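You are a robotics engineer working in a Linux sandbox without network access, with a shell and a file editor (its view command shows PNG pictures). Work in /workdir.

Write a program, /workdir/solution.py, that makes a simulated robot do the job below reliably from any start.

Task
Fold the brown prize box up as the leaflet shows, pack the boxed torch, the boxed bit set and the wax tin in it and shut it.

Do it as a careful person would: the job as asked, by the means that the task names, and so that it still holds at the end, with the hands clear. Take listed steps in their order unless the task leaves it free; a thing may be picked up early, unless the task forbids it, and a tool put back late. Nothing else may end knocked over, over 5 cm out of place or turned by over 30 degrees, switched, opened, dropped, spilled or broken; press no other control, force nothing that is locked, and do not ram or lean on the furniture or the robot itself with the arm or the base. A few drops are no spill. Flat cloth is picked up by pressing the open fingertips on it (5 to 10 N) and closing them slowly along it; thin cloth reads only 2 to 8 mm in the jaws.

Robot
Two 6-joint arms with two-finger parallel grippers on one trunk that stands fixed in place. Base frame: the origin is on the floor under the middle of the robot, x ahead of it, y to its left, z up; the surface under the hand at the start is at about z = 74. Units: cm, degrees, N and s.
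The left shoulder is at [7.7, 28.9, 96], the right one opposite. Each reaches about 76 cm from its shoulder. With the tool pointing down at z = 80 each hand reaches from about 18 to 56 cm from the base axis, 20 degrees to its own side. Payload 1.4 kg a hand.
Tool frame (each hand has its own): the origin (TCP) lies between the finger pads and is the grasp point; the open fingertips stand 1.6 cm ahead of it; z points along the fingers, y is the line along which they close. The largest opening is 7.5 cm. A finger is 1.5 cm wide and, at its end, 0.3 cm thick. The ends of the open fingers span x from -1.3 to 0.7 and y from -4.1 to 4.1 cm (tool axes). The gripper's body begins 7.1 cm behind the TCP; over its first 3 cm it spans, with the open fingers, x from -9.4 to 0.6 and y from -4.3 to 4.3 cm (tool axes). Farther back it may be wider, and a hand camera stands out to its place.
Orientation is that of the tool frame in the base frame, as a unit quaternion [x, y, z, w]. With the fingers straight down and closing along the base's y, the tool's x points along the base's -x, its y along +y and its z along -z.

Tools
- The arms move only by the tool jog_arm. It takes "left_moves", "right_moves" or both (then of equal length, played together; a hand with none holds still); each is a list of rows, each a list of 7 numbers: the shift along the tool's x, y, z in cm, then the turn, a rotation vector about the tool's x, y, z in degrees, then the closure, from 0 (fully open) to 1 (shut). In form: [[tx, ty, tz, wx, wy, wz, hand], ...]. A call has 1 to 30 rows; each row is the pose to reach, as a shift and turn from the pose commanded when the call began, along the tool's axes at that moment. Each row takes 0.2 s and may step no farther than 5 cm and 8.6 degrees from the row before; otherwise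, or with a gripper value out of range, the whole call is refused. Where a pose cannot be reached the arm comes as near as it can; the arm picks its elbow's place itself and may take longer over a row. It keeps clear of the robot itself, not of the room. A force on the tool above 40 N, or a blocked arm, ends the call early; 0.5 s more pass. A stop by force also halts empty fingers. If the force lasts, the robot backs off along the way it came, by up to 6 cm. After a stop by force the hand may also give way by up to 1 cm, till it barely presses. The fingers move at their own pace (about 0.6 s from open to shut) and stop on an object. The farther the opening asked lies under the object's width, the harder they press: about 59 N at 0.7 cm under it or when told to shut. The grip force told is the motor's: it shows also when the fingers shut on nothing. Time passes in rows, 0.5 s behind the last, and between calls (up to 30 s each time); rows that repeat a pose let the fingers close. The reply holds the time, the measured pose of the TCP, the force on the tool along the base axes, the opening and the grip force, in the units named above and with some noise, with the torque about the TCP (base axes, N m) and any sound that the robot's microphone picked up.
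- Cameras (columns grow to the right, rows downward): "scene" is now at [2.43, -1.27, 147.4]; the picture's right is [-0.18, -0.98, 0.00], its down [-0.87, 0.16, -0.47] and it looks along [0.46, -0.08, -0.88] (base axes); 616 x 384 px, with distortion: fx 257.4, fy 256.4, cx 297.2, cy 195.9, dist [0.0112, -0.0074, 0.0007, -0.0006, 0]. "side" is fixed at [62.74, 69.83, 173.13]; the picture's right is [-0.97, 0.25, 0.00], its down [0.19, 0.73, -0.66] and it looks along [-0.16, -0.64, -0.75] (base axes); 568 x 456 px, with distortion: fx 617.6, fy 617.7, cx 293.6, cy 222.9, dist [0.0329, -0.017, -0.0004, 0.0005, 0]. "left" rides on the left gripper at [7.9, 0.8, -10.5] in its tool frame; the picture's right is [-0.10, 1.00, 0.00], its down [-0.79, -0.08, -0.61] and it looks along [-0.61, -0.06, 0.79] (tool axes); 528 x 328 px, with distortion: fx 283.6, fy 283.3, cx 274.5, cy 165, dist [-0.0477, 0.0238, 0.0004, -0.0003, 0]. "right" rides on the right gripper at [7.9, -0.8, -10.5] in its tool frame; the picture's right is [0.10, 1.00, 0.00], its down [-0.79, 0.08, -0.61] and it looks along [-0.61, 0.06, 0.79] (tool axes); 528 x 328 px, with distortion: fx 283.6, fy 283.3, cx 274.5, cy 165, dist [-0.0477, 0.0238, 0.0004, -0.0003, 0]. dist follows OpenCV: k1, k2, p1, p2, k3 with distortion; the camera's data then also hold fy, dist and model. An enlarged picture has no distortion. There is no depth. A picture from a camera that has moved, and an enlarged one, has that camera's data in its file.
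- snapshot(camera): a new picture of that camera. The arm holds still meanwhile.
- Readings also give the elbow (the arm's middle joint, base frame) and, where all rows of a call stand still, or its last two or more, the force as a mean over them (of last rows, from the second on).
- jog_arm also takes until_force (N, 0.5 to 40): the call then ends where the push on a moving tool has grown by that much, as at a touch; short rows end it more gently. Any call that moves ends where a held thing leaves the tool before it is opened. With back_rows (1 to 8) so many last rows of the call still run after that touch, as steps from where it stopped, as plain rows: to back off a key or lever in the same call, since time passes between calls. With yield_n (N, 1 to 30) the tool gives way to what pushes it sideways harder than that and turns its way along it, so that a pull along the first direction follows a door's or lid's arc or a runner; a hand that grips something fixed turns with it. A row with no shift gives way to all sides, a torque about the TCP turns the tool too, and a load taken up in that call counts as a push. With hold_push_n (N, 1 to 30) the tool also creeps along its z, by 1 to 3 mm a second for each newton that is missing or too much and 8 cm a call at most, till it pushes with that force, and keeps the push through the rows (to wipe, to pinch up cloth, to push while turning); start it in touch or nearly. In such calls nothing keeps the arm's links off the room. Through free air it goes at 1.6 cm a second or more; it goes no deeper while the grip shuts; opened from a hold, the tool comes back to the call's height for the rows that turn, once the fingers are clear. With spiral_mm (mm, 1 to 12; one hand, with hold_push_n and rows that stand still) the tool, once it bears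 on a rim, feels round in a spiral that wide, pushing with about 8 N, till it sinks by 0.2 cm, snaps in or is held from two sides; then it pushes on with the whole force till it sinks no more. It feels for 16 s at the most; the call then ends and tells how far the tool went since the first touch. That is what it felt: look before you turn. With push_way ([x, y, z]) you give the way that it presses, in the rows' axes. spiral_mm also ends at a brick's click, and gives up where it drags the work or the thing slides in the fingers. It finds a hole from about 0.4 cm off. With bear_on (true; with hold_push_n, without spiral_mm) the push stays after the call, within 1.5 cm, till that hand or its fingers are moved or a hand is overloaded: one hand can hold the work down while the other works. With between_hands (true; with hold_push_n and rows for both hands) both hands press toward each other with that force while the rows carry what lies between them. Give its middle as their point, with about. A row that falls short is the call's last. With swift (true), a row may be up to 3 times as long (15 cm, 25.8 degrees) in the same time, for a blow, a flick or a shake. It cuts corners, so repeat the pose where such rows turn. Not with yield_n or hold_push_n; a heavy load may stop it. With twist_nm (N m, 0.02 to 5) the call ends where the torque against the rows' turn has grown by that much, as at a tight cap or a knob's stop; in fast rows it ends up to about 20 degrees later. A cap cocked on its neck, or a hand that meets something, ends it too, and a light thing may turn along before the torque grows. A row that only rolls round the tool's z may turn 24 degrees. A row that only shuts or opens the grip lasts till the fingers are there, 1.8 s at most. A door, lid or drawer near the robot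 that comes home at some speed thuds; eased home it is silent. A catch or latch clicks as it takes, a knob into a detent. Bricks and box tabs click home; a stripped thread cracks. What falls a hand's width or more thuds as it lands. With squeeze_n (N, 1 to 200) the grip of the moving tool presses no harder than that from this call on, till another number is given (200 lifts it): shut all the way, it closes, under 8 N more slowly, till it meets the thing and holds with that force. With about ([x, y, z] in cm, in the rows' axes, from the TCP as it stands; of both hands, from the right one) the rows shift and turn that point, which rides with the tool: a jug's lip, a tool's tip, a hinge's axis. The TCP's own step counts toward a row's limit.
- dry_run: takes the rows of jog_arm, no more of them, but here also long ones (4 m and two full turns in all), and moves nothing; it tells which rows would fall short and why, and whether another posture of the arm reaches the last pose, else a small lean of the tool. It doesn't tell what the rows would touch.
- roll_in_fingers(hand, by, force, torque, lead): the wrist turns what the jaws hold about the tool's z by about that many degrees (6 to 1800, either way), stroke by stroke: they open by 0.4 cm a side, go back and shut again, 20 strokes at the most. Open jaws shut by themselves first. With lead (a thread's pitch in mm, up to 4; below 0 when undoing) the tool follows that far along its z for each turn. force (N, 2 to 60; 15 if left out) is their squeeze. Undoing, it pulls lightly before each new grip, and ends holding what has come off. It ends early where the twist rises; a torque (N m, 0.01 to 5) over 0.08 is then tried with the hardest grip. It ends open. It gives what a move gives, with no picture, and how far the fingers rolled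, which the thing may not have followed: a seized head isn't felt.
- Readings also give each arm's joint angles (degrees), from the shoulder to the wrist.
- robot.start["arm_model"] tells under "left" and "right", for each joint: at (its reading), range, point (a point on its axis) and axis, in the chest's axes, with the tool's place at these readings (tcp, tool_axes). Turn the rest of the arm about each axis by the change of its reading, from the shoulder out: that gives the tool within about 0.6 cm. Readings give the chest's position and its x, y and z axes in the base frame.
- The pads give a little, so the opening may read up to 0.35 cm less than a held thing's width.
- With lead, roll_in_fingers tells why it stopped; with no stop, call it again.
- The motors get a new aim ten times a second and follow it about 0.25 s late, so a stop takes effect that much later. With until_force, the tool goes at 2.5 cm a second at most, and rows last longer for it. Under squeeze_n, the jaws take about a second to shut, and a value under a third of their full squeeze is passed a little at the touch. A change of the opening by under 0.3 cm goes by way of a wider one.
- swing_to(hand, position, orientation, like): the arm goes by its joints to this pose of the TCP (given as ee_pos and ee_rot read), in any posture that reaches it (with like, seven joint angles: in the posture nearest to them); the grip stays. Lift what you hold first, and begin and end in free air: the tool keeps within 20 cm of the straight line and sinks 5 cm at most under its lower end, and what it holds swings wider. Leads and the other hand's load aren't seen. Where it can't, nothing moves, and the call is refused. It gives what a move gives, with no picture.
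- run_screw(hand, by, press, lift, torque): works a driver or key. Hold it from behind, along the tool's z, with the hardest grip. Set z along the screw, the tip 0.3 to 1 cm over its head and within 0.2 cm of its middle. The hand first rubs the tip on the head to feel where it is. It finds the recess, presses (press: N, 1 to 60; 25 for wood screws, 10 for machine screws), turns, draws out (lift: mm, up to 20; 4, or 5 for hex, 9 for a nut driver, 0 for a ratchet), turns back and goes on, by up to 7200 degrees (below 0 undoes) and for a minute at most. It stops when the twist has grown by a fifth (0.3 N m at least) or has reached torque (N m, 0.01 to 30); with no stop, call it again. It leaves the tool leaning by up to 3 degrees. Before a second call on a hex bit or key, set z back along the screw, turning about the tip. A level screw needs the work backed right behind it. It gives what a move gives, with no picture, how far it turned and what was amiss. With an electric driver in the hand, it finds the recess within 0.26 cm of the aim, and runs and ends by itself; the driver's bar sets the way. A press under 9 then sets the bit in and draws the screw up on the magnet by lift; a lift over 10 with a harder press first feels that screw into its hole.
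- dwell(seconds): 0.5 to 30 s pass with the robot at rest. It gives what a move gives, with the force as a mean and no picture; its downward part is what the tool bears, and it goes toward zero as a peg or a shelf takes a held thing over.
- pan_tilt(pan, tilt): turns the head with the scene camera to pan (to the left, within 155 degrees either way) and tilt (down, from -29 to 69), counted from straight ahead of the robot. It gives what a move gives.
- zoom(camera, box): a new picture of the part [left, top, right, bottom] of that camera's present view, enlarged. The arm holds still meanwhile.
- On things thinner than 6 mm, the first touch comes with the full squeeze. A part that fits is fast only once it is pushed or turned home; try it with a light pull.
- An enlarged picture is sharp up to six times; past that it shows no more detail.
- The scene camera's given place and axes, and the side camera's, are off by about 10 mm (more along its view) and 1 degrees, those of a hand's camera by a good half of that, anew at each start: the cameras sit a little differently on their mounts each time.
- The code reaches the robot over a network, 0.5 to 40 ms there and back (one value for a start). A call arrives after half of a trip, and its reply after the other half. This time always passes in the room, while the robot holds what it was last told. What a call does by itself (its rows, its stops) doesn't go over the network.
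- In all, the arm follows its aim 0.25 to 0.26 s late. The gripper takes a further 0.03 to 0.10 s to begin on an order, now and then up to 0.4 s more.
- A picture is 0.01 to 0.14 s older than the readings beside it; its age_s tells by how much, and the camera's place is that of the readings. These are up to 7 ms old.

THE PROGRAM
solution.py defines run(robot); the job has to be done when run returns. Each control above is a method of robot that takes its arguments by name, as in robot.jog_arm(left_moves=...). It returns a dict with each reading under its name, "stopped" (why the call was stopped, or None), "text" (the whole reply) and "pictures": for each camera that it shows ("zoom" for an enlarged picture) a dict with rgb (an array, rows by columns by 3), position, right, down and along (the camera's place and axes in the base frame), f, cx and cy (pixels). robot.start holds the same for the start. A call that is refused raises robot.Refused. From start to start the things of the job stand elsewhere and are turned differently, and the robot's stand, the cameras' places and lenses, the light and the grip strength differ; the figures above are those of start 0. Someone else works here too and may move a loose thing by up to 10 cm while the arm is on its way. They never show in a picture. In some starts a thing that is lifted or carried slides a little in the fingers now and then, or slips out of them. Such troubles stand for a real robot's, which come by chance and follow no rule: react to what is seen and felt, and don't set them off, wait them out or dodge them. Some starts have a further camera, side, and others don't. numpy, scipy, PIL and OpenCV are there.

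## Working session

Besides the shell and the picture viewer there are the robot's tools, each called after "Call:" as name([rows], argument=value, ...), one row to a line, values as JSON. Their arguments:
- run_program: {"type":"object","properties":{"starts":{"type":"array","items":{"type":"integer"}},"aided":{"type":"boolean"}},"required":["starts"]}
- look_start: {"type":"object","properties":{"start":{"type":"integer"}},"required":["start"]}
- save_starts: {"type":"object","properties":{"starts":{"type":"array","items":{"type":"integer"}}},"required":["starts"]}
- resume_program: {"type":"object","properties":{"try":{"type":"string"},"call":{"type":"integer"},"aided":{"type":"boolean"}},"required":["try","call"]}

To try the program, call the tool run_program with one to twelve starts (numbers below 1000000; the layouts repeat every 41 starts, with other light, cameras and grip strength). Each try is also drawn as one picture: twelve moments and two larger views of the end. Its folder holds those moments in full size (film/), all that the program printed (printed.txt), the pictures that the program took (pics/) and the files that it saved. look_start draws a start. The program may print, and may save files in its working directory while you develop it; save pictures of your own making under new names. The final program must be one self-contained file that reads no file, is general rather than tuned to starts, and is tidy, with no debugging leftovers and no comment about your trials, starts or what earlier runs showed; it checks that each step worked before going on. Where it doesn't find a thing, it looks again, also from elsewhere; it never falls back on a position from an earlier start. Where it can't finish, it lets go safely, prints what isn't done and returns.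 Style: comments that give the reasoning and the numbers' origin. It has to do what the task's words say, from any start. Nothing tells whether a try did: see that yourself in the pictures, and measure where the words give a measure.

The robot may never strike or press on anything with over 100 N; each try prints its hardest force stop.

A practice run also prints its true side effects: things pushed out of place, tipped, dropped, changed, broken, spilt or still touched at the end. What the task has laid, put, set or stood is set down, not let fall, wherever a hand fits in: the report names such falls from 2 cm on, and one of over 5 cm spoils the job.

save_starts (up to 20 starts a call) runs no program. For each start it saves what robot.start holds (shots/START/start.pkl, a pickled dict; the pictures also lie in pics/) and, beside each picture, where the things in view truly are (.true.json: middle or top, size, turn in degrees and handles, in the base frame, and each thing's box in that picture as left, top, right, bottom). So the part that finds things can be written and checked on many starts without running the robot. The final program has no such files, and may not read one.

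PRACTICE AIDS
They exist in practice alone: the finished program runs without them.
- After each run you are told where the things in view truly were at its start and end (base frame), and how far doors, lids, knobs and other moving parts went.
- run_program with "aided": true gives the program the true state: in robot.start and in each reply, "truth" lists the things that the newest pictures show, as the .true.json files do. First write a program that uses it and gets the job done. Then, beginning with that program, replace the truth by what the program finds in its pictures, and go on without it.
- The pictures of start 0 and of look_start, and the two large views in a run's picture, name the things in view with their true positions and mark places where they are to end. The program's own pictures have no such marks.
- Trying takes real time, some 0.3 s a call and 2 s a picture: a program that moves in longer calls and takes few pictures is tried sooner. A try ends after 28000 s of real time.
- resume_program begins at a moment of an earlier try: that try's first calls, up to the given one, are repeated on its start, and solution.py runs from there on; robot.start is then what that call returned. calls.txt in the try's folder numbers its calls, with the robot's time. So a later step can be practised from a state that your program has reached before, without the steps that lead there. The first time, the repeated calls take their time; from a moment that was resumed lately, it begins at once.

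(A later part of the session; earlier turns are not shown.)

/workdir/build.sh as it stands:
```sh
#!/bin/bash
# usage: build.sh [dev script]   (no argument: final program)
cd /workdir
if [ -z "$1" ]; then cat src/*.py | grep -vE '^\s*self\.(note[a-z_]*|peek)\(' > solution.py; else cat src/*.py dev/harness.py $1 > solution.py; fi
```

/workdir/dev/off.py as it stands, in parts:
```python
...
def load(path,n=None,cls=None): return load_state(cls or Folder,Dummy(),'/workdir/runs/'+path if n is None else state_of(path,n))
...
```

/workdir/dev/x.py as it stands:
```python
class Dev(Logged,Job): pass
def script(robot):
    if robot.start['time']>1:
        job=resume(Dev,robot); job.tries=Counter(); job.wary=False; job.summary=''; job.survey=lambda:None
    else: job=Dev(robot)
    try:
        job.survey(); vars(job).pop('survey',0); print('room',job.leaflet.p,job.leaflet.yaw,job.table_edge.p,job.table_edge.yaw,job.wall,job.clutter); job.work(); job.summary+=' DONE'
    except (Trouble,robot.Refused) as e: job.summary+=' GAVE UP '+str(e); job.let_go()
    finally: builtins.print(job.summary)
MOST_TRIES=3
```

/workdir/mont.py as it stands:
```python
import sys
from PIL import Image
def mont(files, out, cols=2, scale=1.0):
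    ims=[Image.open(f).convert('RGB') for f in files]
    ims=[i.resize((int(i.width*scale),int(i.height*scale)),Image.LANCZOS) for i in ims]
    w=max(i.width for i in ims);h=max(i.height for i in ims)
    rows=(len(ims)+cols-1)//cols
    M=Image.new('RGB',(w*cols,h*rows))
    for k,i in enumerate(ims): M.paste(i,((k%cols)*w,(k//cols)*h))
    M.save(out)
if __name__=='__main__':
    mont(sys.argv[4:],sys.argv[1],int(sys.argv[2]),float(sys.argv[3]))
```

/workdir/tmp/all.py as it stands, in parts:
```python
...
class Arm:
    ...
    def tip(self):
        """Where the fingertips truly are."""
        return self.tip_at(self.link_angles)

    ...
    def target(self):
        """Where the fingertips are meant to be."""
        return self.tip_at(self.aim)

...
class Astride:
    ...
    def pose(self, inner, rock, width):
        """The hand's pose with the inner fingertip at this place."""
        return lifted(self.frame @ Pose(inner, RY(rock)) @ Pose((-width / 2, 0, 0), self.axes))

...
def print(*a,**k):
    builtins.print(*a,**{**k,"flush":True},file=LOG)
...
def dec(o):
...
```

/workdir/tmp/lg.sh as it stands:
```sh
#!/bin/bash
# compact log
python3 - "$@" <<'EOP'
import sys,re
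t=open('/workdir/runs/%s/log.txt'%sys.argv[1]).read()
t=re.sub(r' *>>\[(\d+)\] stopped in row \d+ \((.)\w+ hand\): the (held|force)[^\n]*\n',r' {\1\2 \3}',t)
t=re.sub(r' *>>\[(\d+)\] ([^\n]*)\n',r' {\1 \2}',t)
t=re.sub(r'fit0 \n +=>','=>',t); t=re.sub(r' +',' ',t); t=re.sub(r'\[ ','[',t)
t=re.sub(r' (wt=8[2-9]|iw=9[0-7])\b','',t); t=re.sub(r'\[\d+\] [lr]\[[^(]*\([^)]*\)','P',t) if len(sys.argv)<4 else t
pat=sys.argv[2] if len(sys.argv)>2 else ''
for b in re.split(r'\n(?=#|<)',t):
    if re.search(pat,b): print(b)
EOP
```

View /workdir/tmp/o.png

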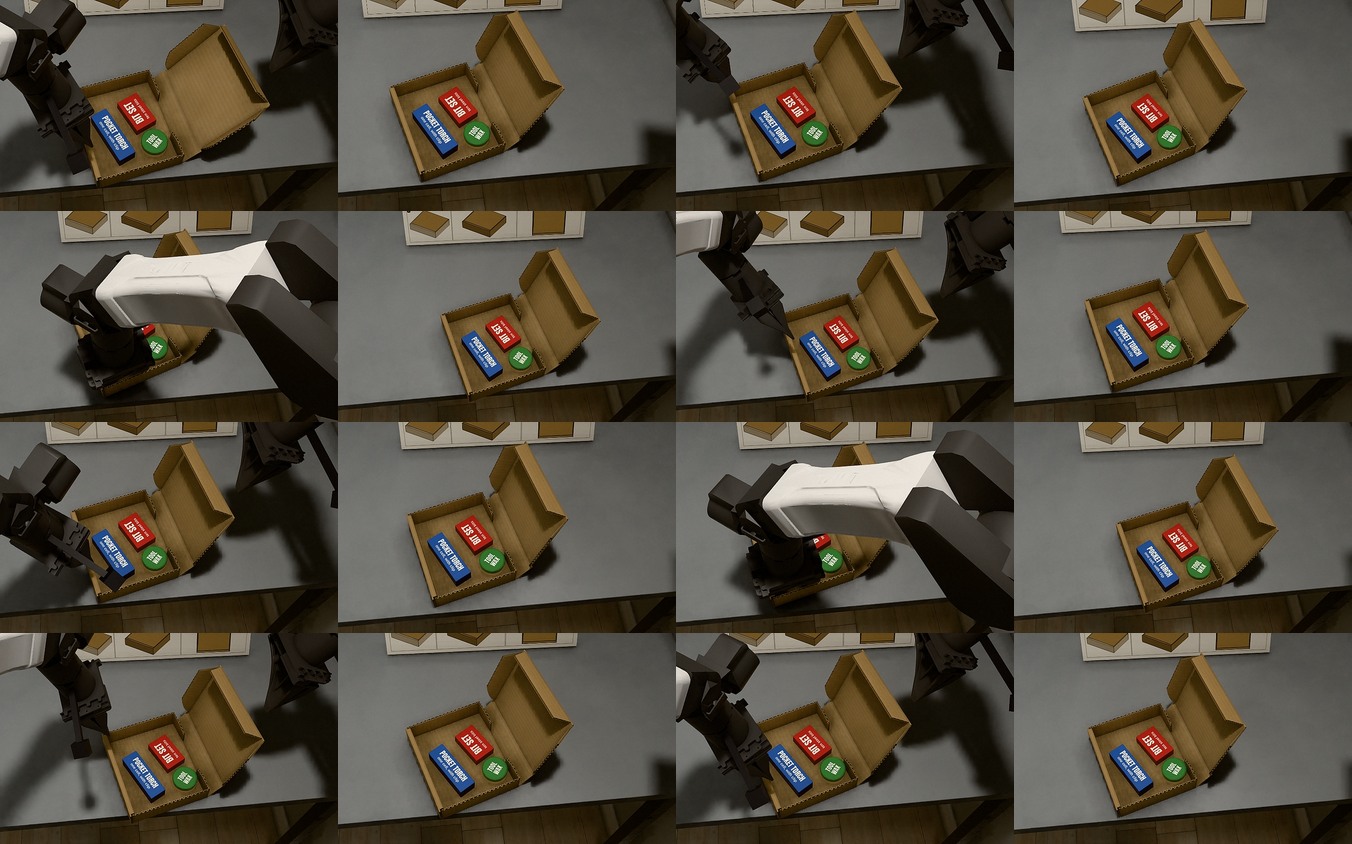

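```bash
cd /workdir && sed -n '/def lid_lift/,/def drag/p' src/70_fold.py; sed -n '/^def touching/,/^def cornering/p' src/70_fold.py;  sed -n '/def clamp_stroke/,/def crease_strokes/p' src/70_fold.py
```

```text
    def lid_lift(self):
        """Lift the lid by a wing, so that it springs back to lie clear of the table."""
        angles = np.linspace((self.card.angles["back wall"], self.card.angles["lid"]), (50, 6), 5)
        cards = [self.card.bent({"back wall": wall, "lid": lid}) for wall, lid in angles]
        turns, strokes = angles.sum(1) - angles[0].sum(), []
        for hand, side, facing, tilt, place in product(HANDS, SIDES, (-90, 90), (-30, -20, -10, 0), (-22, -19)):
            wing = side + " wing"
            spot = PANELS[wing].flat.inv() @ V(9.5 * SIDES[side], place, CARD / 2)
            stops = [stop(Pose(card.frame[wing] @ spot, card.pose.R @ tool(facing, tilt + 0.85 * turn, 90)), 3.5)
                     for card, turn in zip(cards, turns)]
            strokes.append(Stroke(hand, [stop(stops[0][0] @ Pose((0, 0, -6)), 3.5), *stops], [cards[0], *cards]))
        stroke, hold = self.begin_pinned(allowed(strokes, ["lid", "near wing", "far wing"]))
        hand, poses = stroke.hand, [place[0] for place in stroke.stops[1:]]
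        self.go(hand, stroke.stops[1], stroke.stops[1], *[stop(poses[0], 0)] * 3, *poses[1:], speed=7, squeeze_n=20)
        self.wait(SET_TIME - 1)
        self.peek()
        self.go(hand, poses[3], poses[2], stop(poses[2], 3.5), poses[2], poses[2] @ Pose((0, 0, -6)), squeeze_n=200)
        self.card = cards[2]
        self.unpin(hold)

    def back_stroke(self):
        """Reach under the lid and hold the back wall upright against the ears. It goes stop by stop,
        so that the trailing arm doesn't cut the corners."""
        stroke, hold = self.begin_pinned(roll_strokes(self.card, BACK_CHAIN, BACK_ROLL, [1.5, 1.5, 2.5] + [10.5] * 3))
        for place in stroke.stops[1:-1]:
            self.go(stroke.hand, place, speed=6)
            self.note('', stroke.hand, *BACK_CHAIN)
        self.wait(SET_TIME - 1)
        self.peek()
        eased = stroke.stops[-4][0]             # ease the lid back to where it stands by itself
        self.go(stroke.hand, stroke.stops[-3], stop(eased), eased.shifted(self.card.pose.R @ V(0, -3, 0)), speed=6)
        self.card = self.card.bent({"back wall": sprung_back(90), "lid": sprung_back(25)})
        self.unpin(hold)

    def pushes(self, hand, name, spot, cards, forces):
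        """Ways to bring shut fingers up to a panel's outer face and push on it through these states."""
        strokes = []
        for R, cost in self.attitudes(hand, cards[0].frame[name] @ spot):
            beside = touching(cards[0], name, spot, R, gap=1.2)
            stops = [touching(card, name, spot, R, force) for card, force in zip(cards, forces)]
            standoff = max(np.linalg.norm(place[0].p - card.frame[name] @ spot) for place, card in zip(stops[1:], cards[1:]))
            strokes.append(Stroke(hand, [stop(beside[0] @ Pose((0, 0, -2)), 0), beside, *stops], cards[:1] * 2 + cards,
                                  cost + standoff / 3))
        return allowed(strokes, [name, "lid"])

    def together(self, right, left, speed=3):
        self.run({"right": self.line("right", [right], speed), "left": self.line("left", [left], speed)})

    def shut_stroke(self):
        """Bring the lid down with its wings inside the sides and its flap inside the front wall."""
        if self.card.lid_turn < 137:        # beyond that the wings are inside already
            self.tuck_wings()
            self.wary = False
        self.tuck_flap()

    def tuck_wings(self):
        """The wings spring out too far to pass the sides. So the right hand brings the lid over,
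        reaches round its edge with one finger, and the two hands squeeze both wings in at once."""
        # The near wing is asked to go much farther, because the finger on the lid gives way to the one on the wing.
        cards = [self.card.bent({"back wall": 89, "lid": lid, **dict(zip(WINGS, wings))})
                 for lid, wings in ((41, ()), (41, (114, 96)), (64, (110, 96)))]
        forces, grips = (0, 2.5, 2), []
        for way in product([0], (-90, 90), range(-30, 31, 10), (-24, -30)):
            turning = [cornering(cards[0], "near wing", way, slack=1.1, rock=rock, width=width)
                       for rock, width in ((5, 0), (5, None), (None, None))]
            stops = [cornering(card, "near wing", way, force) for card, force in zip(cards, forces)]
            grips.append(Stroke("right", turning + stops, cards[:1] * 3 + cards, abs(way[2]) / 100, way))
        grip, push = self.best_pair(allowed(grips, ["lid", "near wing", "near side"]),
                                    self.pushes("left", "far wing", V(-2, 0, 0), cards, forces))
        along = (self.card.crease["lid"].inv() @ grip.stops[0][0].p)[1]
        strokes = roll_strokes(self.card, BACK_CHAIN, LID_ROLL, [3] + [7.3] * (len(LID_ROLL) - 1), places=[along])
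        for stroke in strokes:
            stroke.stops[-1] = grip.stops[0]
        stroke, hold = self.begin_pinned([stroke for stroke in strokes if stroke.hand == "right"], RIM_SPOTS,
                                         self.card.pose.R @ V(0, -3, -12))
        for place in stroke.stops[1:] + grip.stops[1:3]:
            self.go("right", place, speed=5)
            self.note('', "right", *BACK_CHAIN, *WINGS)
        self.card = cards[0]
        self.go("left", up(hold.stops[-2], 0), hold.stops[-2][0] @ Pose((0, 0, -3)))
        self.travel({"left": push.stops[0]})
        for pair in zip(grip.stops[2:], push.stops[1:]):
            self.together(*pair)
            self.peek(w=26)
        if self.above_aim("right") > 0.7:
            raise Trouble("a wing caught on its side")
        self.card = cards[-1].bent(dict.fromkeys(WINGS, 87))
        freed = [cornering(self.card, "near wing", grip.detail, slack=1.5, rock=rock, width=width)
                 for rock, width in ((None, None), (5, None), (5, 0))]
        self.together(freed[0], push.stops[0])
        self.go("right", *freed[1:], touching(self.card, "lid", V(-7.1, along, 0), stroke.stops[-3][0].R, 2), speed=5)

    def tuck_flap(self):
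        """The left hand takes the lid over and bends its flap in, while the right one backs the box."""
        cards = [self.card, *[self.card.bent({"back wall": 89, "lid": lid, "lid flap": flap})
                              for lid, flap in ((67, 108), (83, 104))]]
        shut, forces, grips = cards[-1].bent({"lid": 91, "lid flap": 90}), (0, 2.2, 1.8), []
        for way in product((0, -3, 3), (-90, 90), range(-30, 31, 15), (-25, -35, -45)):
            over = cornering(self.card, "lid flap", way, slack=1.5, press=0)
            stops = [cornering(card, "lid flap", way, force) for card, force in zip(cards, forces)]
            pressing = [cornering(card, "lid flap", way, slack=1, rock=rock, press=press)
                        for card, rock, press in ((cards[-1], None, 3), (cards[-1], 5, 3), (shut, 5, 6))]
            grips.append(Stroke("left", [up(over, 4), over, *stops, *pressing, up(pressing[-1], 5)],
                                cards[:1] * 2 + cards + cards[-1:] * 2 + [shut] * 2,
                                abs(way[0]) / 30 + abs(way[2]) / 100 - (way[3] + 25) / 100, way, shared=3))
        touched = ["lid", "lid flap", *FRONT_CHAIN]
        holding = self.arms["right"].target
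        still = Stroke("right", [stop(holding, 0)] * 2, [self.card] * 2)
        grip, _ = self.best_pair(allowed(grips, touched), allowed([still], ["lid"]))
        along = (self.card.frame["back wall"].inv() @ grip.stops[1][0].p)[1]
        fence, _ = self.best_pair(self.pushes("right", "back wall", V(-3, along, 0), cards, forces),
                                  allowed([Stroke("left", grip.stops, grip.cards)], touched))
        self.approach({"left": grip.stops[0]})
        self.go("left", grip.stops[1], speed=5)
        self.go("right", holding @ Pose((0, 0, -4)))
        self.travel({"right": fence.stops[0]})
        for pair in zip(fence.stops[1:] + [fence.stops[2]], grip.stops[1:]):
            self.together(*pair)
            self.peek(w=26)
            if self.above_aim("left") > (1.5 if pair[1] is grip.stops[5] else 0.8):
                raise Trouble("the lid caught on the walls")
        self.go("left", *grip.stops[-3:-1], speed=3)
        self.go("right", fence.stops[1], fence.stops[0])
        self.wait(SET_TIME)
        self.peek(w=26)
        self.go("left", up(grip.stops[-2], 0), grip.stops[-1], speed=3)
        self.card = shut

    def drag(self, goal):
def touching(card, name, spot, R, force=0.0, gap=0.0):
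    """The stop at which shut fingers with these axes, their tips at `spot` of a panel, just
    meet its outer face or its edge."""
    frame, panel = card.frame[name], PANELS[name]
    tip = Pose(frame @ spot, R)
    local = (frame.inv() @ tip) @ finger_edges(0)
    over = ((local[:, :2] > panel.low[:2]) & (local[:, :2] < panel.high[:2])).all(1)
    return stop(tip.shifted(-frame.R[:, 2] * (local[over, 2].max() + CARD / 2 + gap)), 0, force * frame.R[:, 2])


def cornering(card, name, way, force=0.0, slack=0.0, press=2.0, rock=None, width=None):
    def clamp_stroke(self, name, most):
        """Shut the jaws on a flap whose edge is off the table, and lean it over toward `most`.
        The edge sticks on the outer pad while the inner finger slides out along the card and rights it."""
        edge, angle = free_edge(self.card, name, name)
        length, strokes = PANELS[name].length, []
        for (hand, way, cost), first, last in product(ways_astride(self.card.crease[name], (0, -2, 2), range(-30, 31, 15)),
                                                      (-16, -10, -4), range(most - 90, 15, -8)):
            # The inner finger needs room in the fold.
            depth = min((edge[2] + CARD / 2) / cos(first), length - np.interp(last, (35, 60), (0.7, 1.3)))
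            tip, slants = edge - RY(first) @ V(0, 0, depth), np.linspace(min(angle - first, 80), 90, 5)
            over = way.hooking(tip - V(0.8, 0, 0), first, 2.4 - edge[0])
            closing = [way.hooking(tip + RY(first + slant - angle) @ edge - edge, first,
                                   (depth * cos(slant) + CARD) / sin(slant), V(0, 0, -4)) for slant in slants]
            leaning = [way.clamping(rock, length - depth, 0, 4) for rock in np.linspace(first, last, 5)]
            stops = [up(over, 5), over, *closing, *leaning, *[way.clamping(0, length - depth, wide) for wide in (0, 4)],
                     way.clamping(0, length + 2.5, 4)]
            strokes.append(Stroke(hand, stops, [self.card] * len(stops),
                                  cost / 2 + (most - 90 - last) / 40 + max(45 - angle + first, 0) / 60))
        stroke = self.best_alone(allowed(strokes, [name, PANELS[name].parent]))
        hand = stroke.hand
        self.approach({hand: stroke.stops[0]})
        self.go(hand, *landing(stroke.stops[1]))
        self.go(hand, *stroke.stops[2:8], speed=2)
        self.note(self.arms[hand].opening, hand, name)
        self.go(hand, *stroke.stops[8:-3], speed=4)
        self.wait(SET_TIME - 1)
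        self.note(self.arms[hand].opening, hand, name)
        self.go(hand, *stroke.stops[-3:], speed=6)

    def crease_strokes(self):
```

```bash
cd /workdir && bash build.sh dev/x.py
```

```text
(no output)
```

Call:
run_program(starts=[22,29], aided=true)

```text
start 22: the program ran to its end; ended at 1147 s after 573 calls; force stops 0; side effects: none; picture: runs/090_start22/film.png
truly, at the start (base frame, cm): brown prize box middle [50.3, -11.0, 74.1], turned 168.0 degrees; boxed torch middle [42.8, 21.4, 75.3], turned -1.0 degrees; brown prize box inside top [50.3, -11.2, 74.3], turned 168.0 degrees; boxed bit set middle [55.5, 16.7, 75.0], turned 81.0 degrees; wax tin middle [41.5, 10.9, 75.0], turned -85.0 degrees; thumb nut middle [35.2, 45.5, 74.6], turned -90.0 degrees; brown prize box right side middle [39.8, -8.7, 74.1], turned to 0.0 degrees (shut 90.0, open 0.0); brown prize box right back ear middle [37.8, -18.2, 74.1], turned to 0.0 degrees (shut 90.0, open 0.0); steel ball middle [42.3, 44.0, 75.9], turned -90.0 degrees; thumb nut middle [35.2, 39.5, 74.6], turned -90.0 degrees; steel ball middle [42.3, 40.0, 75.9], turned -90.0 degrees; brown prize box right front ear middle [41.9, 0.9, 74.1], turned to -0.0 degrees (shut 90.0, open 0.0); teal cell middle [46.5, 42.2, 75.7], turned -90.0 degrees; steel ball middle [42.3, 36.0, 75.9], turned -90.0 degrees; brown prize box right lid wing middle [36.7, -27.7, 74.1], turned to 0.0 degrees (shut 90.0, open 0.0); brown prize box back wall middle [48.2, -20.5, 74.1], turned to -0.0 degrees (shut 90.0, open 0.0)
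truly, at the end (base frame, cm): brown prize box middle [35.9, -7.0, 74.1], turned -166.0 degrees; boxed torch middle [34.1, -5.1, 75.6], turned -152.0 degrees; brown prize box inside top [35.9, -7.2, 74.3], turned -166.0 degrees; boxed bit set middle [33.7, -11.1, 75.3], turned 27.0 degrees; wax tin middle [40.2, -8.5, 75.3], turned 102.0 degrees; thumb nut middle [35.2, 39.5, 74.6], turned -90.0 degrees; thumb nut middle [35.2, 45.5, 74.6], turned -90.0 degrees; steel ball middle [42.3, 36.0, 75.9], turned -90.0 degrees; steel ball middle [42.3, 32.0, 75.9], turned -90.0 degrees; steel ball middle [42.3, 40.0, 75.9], turned -90.0 degrees; steel ball middle [42.3, 44.0, 75.9], turned -90.0 degrees; teal cell middle [46.5, 33.8, 75.7], turned -90.0 degrees; teal cell middle [46.5, 42.2, 75.7], turned -90.0 degrees; brown prize box right back ear middle [31.4, -15.6, 76.2], turned to 90.7 degrees (shut 90.0, open 0.0); brown prize box back wall middle [37.7, -14.4, 76.2], turned to 90.6 degrees (shut 90.0, open 0.0); control board middle [51.4, 38.0, 76.8], turned -90.0 degrees
truly, parts that move: brown prize box right side turns from 90 (shut) to 0 (open) degrees: 0 at the start, 0 to 137.5 on the way, 89.1 at the end; brown prize box right back ear turns from 90 (shut) to 0 (open) degrees: 0 at the start, -4.3 to 158.3 on the way, 90.7 at the end; brown prize box right front ear turns from 90 (shut) to 0 (open) degrees: -0 at the start, -4.1 to 144.1 on the way, 89.5 at the end; brown prize box right lid wing turns from 90 (shut) to 0 (open) degrees: 0 at the start, 0 to 124.9 on the way, 86.4 at the end; brown prize box back wall turns from 90 (shut) to 0 (open) degrees: -0 at the start, -0.5 to 90.7 on the way, 90.6 at the end; brown prize box lid flap turns from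 90 (shut) to 0 (open) degrees: -0 at the start, -0 to 141.9 on the way, 88.3 at the end; brown prize box lid turns from 90 (shut) to 0 (open) degrees: 0 at the start, -0.9 to 92 on the way, 92 at the end; brown prize box front wall turns from 90 (shut) to 0 (open) degrees: -0 at the start, -0.1 to 91.8 on the way, 89.3 at the end
 mo liNS liNS beNS mo beNS liFS beFS beNFE mo beFFE beFFE crIW mo roFW mo beNBE beNBE beFBE beFBE liNW beNW liFW beFW liLF beLF liL raBW paBT paBBS paWT shL DONE
end call 573 t 1146.8 cpu 105

start 29: the program ran to its end; ended at 1117 s after 557 calls; force stops 0; side effects: none; picture: runs/090_start29/film.png
truly, at the start (base frame, cm): brown prize box middle [49.6, -19.4, 74.1], turned 150.0 degrees; boxed torch middle [65.6, 5.3, 75.3], turned -149.0 degrees; brown prize box inside top [49.5, -19.6, 74.3], turned 150.0 degrees; boxed bit set middle [51.4, 5.2, 75.0], turned -19.0 degrees; wax tin middle [39.6, 7.7, 75.0], turned 117.0 degrees; steel ball middle [47.3, 22.0, 75.9], turned -90.0 degrees; brown prize box right front ear middle [45.3, -5.5, 74.1], turned to -0.0 degrees (shut 90.0, open 0.0); brown prize box right back ear middle [35.5, -22.3, 74.1], turned to 0.0 degrees (shut 90.0, open 0.0); steel ball middle [47.3, 26.0, 75.9], turned -90.0 degrees; thumb nut middle [40.2, 29.5, 74.6], turned -90.0 degrees; brown prize box right side middle [40.3, -14.0, 74.1], turned to 0.0 degrees (shut 90.0, open 0.0); teal cell middle [51.5, 23.8, 75.7], turned -90.0 degrees; brown prize box right lid wing middle [31.4, -31.1, 74.1], turned to 0.0 degrees (shut 90.0, open 0.0); steel ball middle [47.3, 30.0, 75.9], turned -90.0 degrees; brown prize box back wall middle [44.6, -27.8, 74.1], turned to -0.0 degrees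 (shut 90.0, open 0.0); thumb nut middle [40.2, 35.5, 74.6], turned -90.0 degrees
truly, at the end (base frame, cm): brown prize box middle [41.6, -35.1, 74.1], turned -70.0 degrees; boxed torch middle [41.4, -27.5, 77.7], turned -160.0 degrees; brown prize box inside top [41.7, -35.1, 74.3], turned -70.0 degrees; boxed bit set middle [51.4, 5.2, 75.0], turned -19.0 degrees; wax tin middle [39.6, 7.7, 75.0], turned 117.0 degrees; brown prize box wall top middle [34.6, -37.6, 78.3], turned to 86.6 degrees (shut 90.0, open 0.0); brown prize box left front ear middle [32.6, -31.8, 76.2], turned to 89.5 degrees (shut 90.0, open 0.0); brown prize box front wall middle [34.3, -37.7, 76.2], turned to 89.3 degrees (shut 90.0, open 0.0); brown prize box inner wall middle [35.0, -37.5, 76.3], turned to 92.4 degrees (shut 90.0, open 0.0); brown prize box right front ear middle [36.7, -43.3, 76.2], turned to 89.5 degrees (shut 90.0, open 0.0); thumb nut middle [40.2, 35.5, 74.6], turned -90.0 degrees; brown prize box left side middle [38.6, -26.9, 76.2], turned to 89.0 degrees (shut 90.0, open 0.0); thumb nut middle [40.2, 29.5, 74.6], turned -90.0 degrees; brown prize box right side middle [44.5, -43.3, 76.2], turned to 89.6 degrees (shut 90.0, open 0.0); steel ball middle [47.3, 34.0, 75.9], turned -90.0 degrees; steel ball middle [47.3, 30.0, 75.9], turned -90.0 degrees
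truly, parts that move: brown prize box right front ear turns from 90 (shut) to 0 (open) degrees: -0 at the start, -2.1 to 141.5 on the way, 89.5 at the end; brown prize box right back ear turns from 90 (shut) to 0 (open) degrees: 0 at the start, -2.2 to 150.3 on the way, 86.3 at the end; brown prize box right side turns from 90 (shut) to 0 (open) degrees: 0 at the start, 0 to 136 on the way, 89.6 at the end; brown prize box right lid wing turns from 90 (shut) to 0 (open) degrees: 0 at the start, 0 to 115.9 on the way, 65.8 at the end; brown prize box back wall turns from 90 (shut) to 0 (open) degrees: -0 at the start, -0.7 to 90.7 on the way, 38.9 at the end; brown prize box lid flap turns from 90 (shut) to 0 (open) degrees: 0 at the start, 0 to 141 on the way, 81 at the end; brown prize box lid turns from 90 (shut) to 0 (open) degrees: -0 at the start, -1.5 to 17.3 on the way, 3.9 at the end; brown prize box left lid wing turns from 90 (shut) to 0 (open) degrees: 0 at the start, 0 to 134.5 on the way, 77 at the end
 mo liNS mo beNS mo beNS liFS beFS beNFE beFFE!N mo beFFE!N mo beFFE beFFE crIW mo roFW mo beNBE beFBE beFBE liNW beNW liFW beFW liLF beLF liL raBW paBT mo paBT!M paBT GAVE UP the box was not found
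end call 557 t 1115.3 cpu 154
```

```bash
cd /workdir; bash tmp/lg.sh 090_start29 "pack|#5[2-9]|cal" full; bash tmp/lg.sh 090_start22 "shut|wing|cal" full; ls runs/090_start29/pics | grep png | tail -26 | tr '\n' ' '; ls runs/090_start29 runs/090_start22| grep peek | tail -3
```

```text
cal left 164/0.4 144/0.4 191/0.3 92/0.3 199/0.5 125/0.5 77/0.3 129/0.4 114/0.3 146/0.2 107/0.4 [-0.2 0.4 0.6 -1. -1.9 -2.3 -0.2 -0.4 -0.1]
=> [37 58s] (49.1,-20.6,-31.2) T (49.1,-20.6,-31.2) 
cal right 119/0.8 156/0.4 88/0.5 88/0.3 140/0.5 125/0.4 114/0.4 130/0.3 70/0.4 122/0.7 91/0.5 106/0.4 [-0.1 -0.1 1.5 -4.3 -2.2 0.1 -1.8 -0.5 -0. ]
=> [65 110s] (49.1,-20.6,-31.2) T (49.1,-20.6,-31.2) 
room [70.12 -3.67 74. ] -5.002481195093464 [32.4 -20.21 74. ] -1.0024811950934636 -33.607223822808365 32.73395166334526
#498 pack boxed torch <0.10 l[27 8]z[-6 1]> grip 3.59 [-0.3 -0.1] [506] l[-0.8 -3.4 6.6]e[-0.2 0.2 -0.4]o3.1 (33.8,-12.7,33.8) bw=41 nbe=87 fbe=88
fit21 fit1 
 => [514 1031s] (33.0,-14.4,44.6) bw=42 lf=83 nW=69 fbe=89 fW=80 T (32.9,-14.1,44.7) bw=39 lf=81 nbe=87 nW=66 fW=77 [7.4 -4.4] [25.8 0.3] [19.3 10.3]
#522 pack boxed torch <0.55 r[8 -4]z[-3 4]> TROUBLE Moved the boxed torch has been moved
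[527] r[8.2 -4. 6.9]e[-0.1 0.1 -0.1]o5.4 (40.2,-23.3,5.5) bw=39 lf=81 nbe=87 nW=66 fW=77
fit2 
 => [532 1054s] (39.6,-24.5,4.1) nW=66 T (39.7,-24.4,4.5) bw=39 lf=81 nbe=87 fW=77 [8.2 -4.2] [13.6 27.5] [2.1 31. ]
#532 pack boxed torch <0.52 r[8 -4]z[-3 4]> grip 2.81 None [539] r[1.5 -3.6 6.5]e[-0.6 0.1 -0.5]o2.8 (40.5,-32.0,93.3) bw=39 lf=81 nbe=86 fbe=84 fW=77
fit101 
cal left 106/0.5 142/0.5 208/0.4 171/0.3 110/0.4 198/0.5 167/0.2 109/0.6 89/0.3 126/0.4 99/0.5 171/0.6 [-0.5 -0.1 1.2 0.4 -0.8 0.6 0.9 0.3 -0.3]
=> [36 56s] (50.1,-11.0,-13.1) T (50.1,-11.0,-13.1) 
cal right 118/0.5 107/0.3 79/0.6 122/0.3 152/0.3 87/0.5 71/0.4 136/0.5 136/0.3 126/0.4 127/0.4 [-1.2 0.2 1.2 -3.5 1.8 -4.6 -1.5 0.6 -0.1]
=> [63 113s] (50.1,-11.0,-13.1) T (50.0,-11.0,-13.0) 
room [66.53 10.7 74. ] -5.015617625379149 [27.8 -10.61 74. ] -1.0156176253791491 -36.7769126194169 37.3745858499395
#358 lift near wing <0.83 r[-8 -19]z[-1 0]> | sq:0/6.6 9:26/6.3 | sq:9/6.7 14:46/6.1 => [379 777s] (36.4,-7.7,14.5) nW=20 T (36.4,-7.7,14.6) nW=23 fbe=87 
#379 bend near wing <0.50 r[-9 -19]z[-3 3]> 0.33:66e-0.4,0.0 0.25:125e0.3,0.2 => [390 809s] (36.4,-7.7,14.5) nW=72 T (36.4,-7.7,14.4) fbe=87 
#390 lift far wing <0.76 r[8 -19]z[1 0]> | sq:0/6.8 9:25/6.5 | sq:9/6.6 14:45/5.9 => [410 844s] (36.3,-7.7,14.1) fW=16 T (36.3,-7.7,14.1) fbe=87 fW=20 
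#410 bend far wing <0.64 r[9 -19]z[2 0]> 0.23:77e0.2,-0.1 0.23:134e0.4,-0.0 => [421 874s] (36.5,-7.8,14.3) fW=78 T (36.5,-7.7,14.3) 
#524 shut lid <0.63 r[-7 -4]z[1 -8] l[11 -2]z[1 6]> <0.79 r[-3 -22]z[-2 -5] l[-5 7]z[1 3]> :44,4,71,77e0.2,0.0 :44,4,71,77e0.1,0.0 :65,7,71,77e0.0,0.2 :83,8,71,77e0.2,0.2 :91,21,71,77e0.1,-0.0 :91,40,71,77e0.0,-0.1 :91,39,71,77e0.1,-0.2 :91,37,71,77e0.1,-0.0 :91,36,71,77e0.0,0.1 [542] l[10.7 -1.8 8.8]e[0.1 0.2 0.1]o0.0 r[-6.7 -2.1 9.4]e[0. -0. 0.2]o7.5 (36.3,-8.0,14.5) bw=91 l=36 lf=81 nbe=91 fbe=90
[544] l[9.4 -1.4 7.7]e[0. 0.4 -0.8]o0.0 r[-6.7 -1.9 9.2]e[-0.5 0.4 -0.2]o6.2 (36.1,-7.9,13.8) bw=91 lf=81 nbe=91 fbe=90
[546] l[8.8 -1.4 8.2]e[0.1 0.2 -0.2]o0.0 r[-5.8 -2.2 9.5]e[-0.4 0.4 -0.1]o4.8 (36.3,-7.6,15.1) bw=91 l=38 lf=81 nbe=91 nW=89 fbe=90 fW=95
[548] l[8.7 -0.4 5.7]e[-0.1 0.1 0.1]o0.0 r[-5.7 -0.7 7. ]e[-0.2 0.3 -0. ]o4.8 (36.4,-7.5,14.8) bw=91 l=61 lf=81 nbe=91 nW=90 fbe=90 fW=96
541_zoom.png 542_left.png 546_left.png 550_zoom.png 552_scene.png 553_zoom.png 554_scene.png 558_zoom.png 561_zoom.png 562_scene.png 565_zoom.png 566_right.png 567_zoom.png 571_zoom.png 572_scene.png 575_right.png 579_right.png 583_zoom.png 585_scene.png 587_scene.png 589_scene.png 591_scene.png 593_scene.png 595_scene.png 596_left.png 597_right.png peek_0475.png
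peek_0493.png
peek_0527.png
```

```bash
cd /workdir && P=runs/090_start29/pics; python mont.py tmp/o.png 3 0.7 $P/541_zoom.png $P/542_left.png $P/546_left.png $P/553_zoom.png $P/566_right.png $P/579_right.png;  bash tmp/lg.sh 090_start29 "back wall" full | tail -3; sed -n 498,512p runs/090_start29/calls.txt | tr '\n' ';'
```

```text
#480 raise back wall <0.56 r[0 -27]z[0 -2] l[4 3]z[4 4]> :18,-2e-0.1,-0.0 :18,-1e0.0,-0.3 :18,5e0.3,0.0 :18,10e0.0,0.2 :61,8e-0.3,-0.2 :80,7e-0.0,-0.2 :91,17e-0.5,-0.2 [493] r[-0.1 -6.7 7.6]e[-0.1 -0.4 -0.2]o0.0 (40.7,-7.2,9.5) bw=91 l=17 nbe=90 fbe=90
=> [498 1007s] (40.2,-8.1,7.4) bw=45 T (40.5,-8.1,8.6) bw=52 nbe=87 fbe=88 [26.5 8.6] [12.4 10.5] [1.1 14.6]
498 1008.0 s snapshot;499 1009.6 s dry_run;500 1013.6 s jog_arm;501 1013.6 s zoom;502 1013.6 s snapshot;503 1015.2 s jog_arm;504 1017.4 s jog_arm;505 1021.5 s jog_arm;506 1021.5 s snapshot;507 1023.0 s jog_arm;508 1024.8 s jog_arm;509 1029.2 s jog_arm;510 1029.2 s zoom;511 1030.9 s pan_tilt;512 1030.9 s snapshot;
```

View /workdir/tmp/o.png

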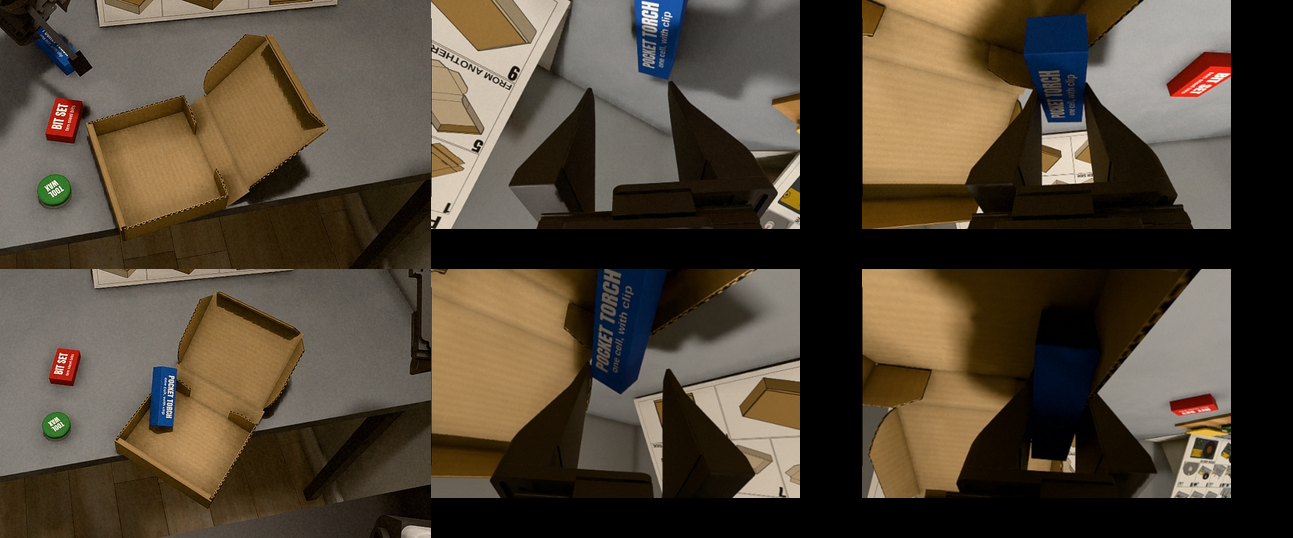

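```bash
cd /workdir && cat dev/off.py | head -30; cat > tmp/a.py <<'EOF'
import sys;sys.path.insert(0,'/workdir/dev')
from off import *
S=pickle.load(open('/workdir/runs/090_start29/states.pkl','rb'))
for n in (498,502,506,510):
    t=S[n]['truth']; print(n,{k:v for k,v in t['boxed torch'].items() if k in('centre','yaw','tilt')},{k:v for k,v in t['brown prize box'].items() if k in('centre','yaw','tilt')})
for n in (500,503,504,505,507):
    a=dec(S[n]['state']['arms']['left']); print(n,a.tip.p,a.target.p,a.tip.R[:,2],a.tip.R[:,1],a.q,a.opening)
print([ (i.name,i.pose.p,i.pose.yaw) for i in dec(S[498]['state']['items'])])
EOF
python tmp/a.py
```

```text
import sys,runpy,pickle,glob,json
src=''.join(open(f).read() for f in sorted(glob.glob('/workdir/src/*.py')))+open('/workdir/dev/harness.py').read()
exec(compile(src,'/workdir/tmp/all.py','exec')); open('/workdir/tmp/all.py','w').write(src)
class Dummy:
    def __init__(s): s._r=s; s.truth={}
def load(path,n=None,cls=None): return load_state(cls or Folder,Dummy(),'/workdir/runs/'+path if n is None else state_of(path,n))
def trace(run,calls,hand):
    S=pickle.load(open(glob.glob(f'/workdir/runs/{run:03d}_*/states.pkl')[0],'rb'))
    for n in calls:
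        if n not in S: continue
        j=load_state(Folder,Dummy(),S[n]); a=j.arms[hand]; B=j.card.pose.inv(); t=B@a.tip; g=B@a.target
        c=true_card(S[n]['truth'].values()); d=B@j.fix@c.pose
        print(n,'f-',t@V(0,-a.opening/2,0),'f+',t@V(0,a.opening/2,0),'err',t.p-g.p,to_rotvec(t.R@g.R.T).round(1),'o %.2f/%.2f'%(a.opening,a.asked_opening),'F',(B.R@a.felt).round(0),'box',d.p[:2])
from PIL import Image
def pic(f):
    d=json.load(open(f[:-4]+'.json')); d['rgb']=np.array(Image.open(f).convert('RGB')); return d
def save(ims,cols=2,scale=1,out='/workdir/tmp/m.png'):
    ims=[cv2.resize(i,None,fx=scale,fy=scale,interpolation=cv2.INTER_AREA) for i in ims]; h=max(i.shape[0] for i in ims); w=max(i.shape[1] for i in ims)
    M=np.zeros((h*((len(ims)-1)//cols+1),w*cols,3),np.uint8)
    for k,i in enumerate(ims): M[k//cols*h:k//cols*h+i.shape[0],k%cols*w:k%cols*w+i.shape[1]]=i if i.ndim==3 else i[...,None]
    cv2.imwrite(out,M[...,::-1])
def dots(im,uv,c):
    for u in uv:
        if abs(u).max()<3000: cv2.circle(im,(int(u[0]*8),int(u[1]*8)),8,c,-1,cv2.LINE_AA,3)
498 {'centre': [65.6, 5.3, 75.3], 'yaw': -149.0, 'tilt': 0} {'centre': [40.6, -7.1, 74.1], 'yaw': -172.0, 'tilt': 0}
502 {'centre': [65.6, 5.3, 75.3], 'yaw': -149.0, 'tilt': 0} {'centre': [40.6, -7.1, 74.1], 'yaw': -172.0, 'tilt': 0}
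506 {'centre': [40.3, -10.4, 79.9], 'yaw': 173.0, 'tilt': 4} {'centre': [32.5, -14.1, 74.1], 'yaw': -135.0, 'tilt': 0}
510 {'centre': [40.3, -10.7, 78.2], 'yaw': 165.0, 'tilt': 44} {'centre': [33.3, -13.2, 74.1], 'yaw': -134.0, 'tilt': 0}
500 [65.49  3.56 81.31] [65.61  3.54 81.3 ] [ 0.61 -0.06 -0.79] [-0.45  0.8  -0.4 ] [-23.25  69.36  37.55  36.95  12.35 -53.77] 5.37
503 [65.41  3.53 75.5 ] [65.36  3.48 75.5 ] [ 0.61 -0.06 -0.79] [-0.45  0.8  -0.41] [-23.36  72.77  44.27  26.67  12.45 -53.99] 5.37
504 [65.66  3.47 75.53] [65.36  3.48 75.5 ] [ 0.62 -0.06 -0.79] [-0.45  0.79 -0.41] [-23.37  73.05  43.93  26.2   12.61 -54.07] 3.59
505 [ 39.84 -11.6   80.58] [ 40.04 -11.81  80.97] [ 0.48 -0.06 -0.87] [0.14 0.99 0.01] [-54.25  52.39  65.43  41.51  22.25 -40.53] 3.15
507 [ 41.24 -11.73  79.76] [ 40.04 -11.81  74.97] [ 0.56 -0.05 -0.82] [0.12 0.99 0.03] [-54.72  52.77  68.37  34.98  26.94 -39.77] 3.15
[('boxed torch', array([65.39,  3.83, 75.3 ]), np.float64(29.2828973549017)), ('boxed bit set', array([51.16,  3.91, 75.  ]), np.float64(160.57908298154933)), ('wax tin', array([39.47,  6.55, 75.  ]), np.float64(145.27364116322437))]
```

```bash
cd /workdir && sed -n 555,564p runs/089_start22/calls.txt | tr '\n' ';'; sed -n '/^def cornering/,/^def roll_strokes/p' src/70_fold.py; sed -n '/^class /,/^def sprung_back/p' src/70_fold.py | head -30; cat dev/e1.py; grep -l "left the tool" runs/0[78]*_start11/log.txt; for f in runs/0[78]*_start11/log.txt; do grep -A1 "pack" $f | grep -i "stopped"; done
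```

```text
555 1115.7 s jog_arm;556 1117.4 s jog_arm;557 1121.6 s jog_arm;558 1121.6 s zoom;559 1122.3 s snapshot;560 1122.6 s dry_run;561 1123.3 s dry_run;562 1126.4 s jog_arm;563 1126.5 s zoom;564 1129.2 s jog_arm;def cornering(card, name, way, force=0.0, slack=0.0, press=2.0, rock=None, width=None):
    """The stop with one fingertip on the shut side of the lid and the other on one of its flaps,
    2 cm from the crease. Less `rock` than the way's own lifts that other finger off."""
    *place, full_rock = way
    inside = 2.2 * cos(full_rock) / sin(-full_rock)
    if width is None:
        width = min((inside + CARD / 2 + 2 * cos(card.angles[name]) + slack) / cos(full_rock), FULL_OPENING)
    pose = Astride(card.crease[name] @ Pose(R=RX(180)), *place).pose((inside, 0, CARD / 2), rock or full_rock, width)
    return stop(pose, width, force * card.frame[name].R[:, 2] + press * card.frame["lid"].R[:, 2])


def roll_strokes(card, chain, steps, overlaps, places=(0, -3, 3)):
class Astride:
    """A hand whose jaws close across a crease. Its inner finger is the one toward the parent
    panel, and `rock` leans the hand that way, which raises the outer finger."""

    def __init__(self, crease, along, facing, tilt):
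        self.frame, self.axes = crease @ Pose((0, along, 0)), tool(facing, tilt, 90)
        self.inside = 0         # how far from the crease the inner finger stands

    def pose(self, inner, rock, width):
        """The hand's pose with the inner fingertip at this place."""
        return lifted(self.frame @ Pose(inner, RY(rock)) @ Pose((-width / 2, 0, 0), self.axes))

    def hooking(self, outer, rock, width, force=(0, 0, 0), twist=0):
        """The stop with the outer fingertip at this place."""
        pose = self.frame @ Pose(outer, RZ(twist) @ RY(rock)) @ Pose((width / 2, 0, 0), self.axes)
        return stop(lifted(pose), width, self.frame.R @ force)

    def standing(self, rock, width, load=19, asked=None, share=0.0):
        """The stop with the inner finger on the parent panel; `share` of the load is on the outer one."""
        pose = self.pose((self.inside, 0, CARD / 2 - SINK), rock, width)
        return stop(pose, width if asked is None else asked, self.frame.R @ V(0.17, 0, -1) * load,
                    self.frame @ V(self.inside - share * width, 0, 0))

    def clamping(self, rock, radius, opening=0.0, press=0.0):
        """The stop with the jaws round a flap that leans by `rock`, their tips this far from the crease."""
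        return stop(lifted(self.frame @ Pose(R=RY(rock)) @ Pose((0, 0, radius), self.axes)), opening, V(0, 0, -press))


def sprung_back(held):
class Folder(Survey):
class Dev(Logged,Job):
    def next_step(s):
        st=super().next_step()
        return None if st and re.search(STOP,st[0]) else st
def script(robot):
    job=resume(Dev,robot); job.tries=Counter(); job.wary=False; job.summary=''
    try: job.work()
    except (Trouble,robot.Refused) as e: job.summary+=' GAVE UP '+str(e); job.let_go()
    finally: builtins.print(job.summary)
STOP='roll|raise'
MOST_TRIES=3
runs/086_start11/log.txt
#452 pack boxed bit set  <1.00 l[22 23]z[0 0]>  grip 4.16 [-0.  -0.1]   >>[459] stopped in row 20 (left hand): the held thing left the tool; the commanded pose is now the measured one
TROUBLE Trouble a move was stopped (stopped in row 20 (left hand): the held thing left the tool; the commanded pose is now the measured 
```

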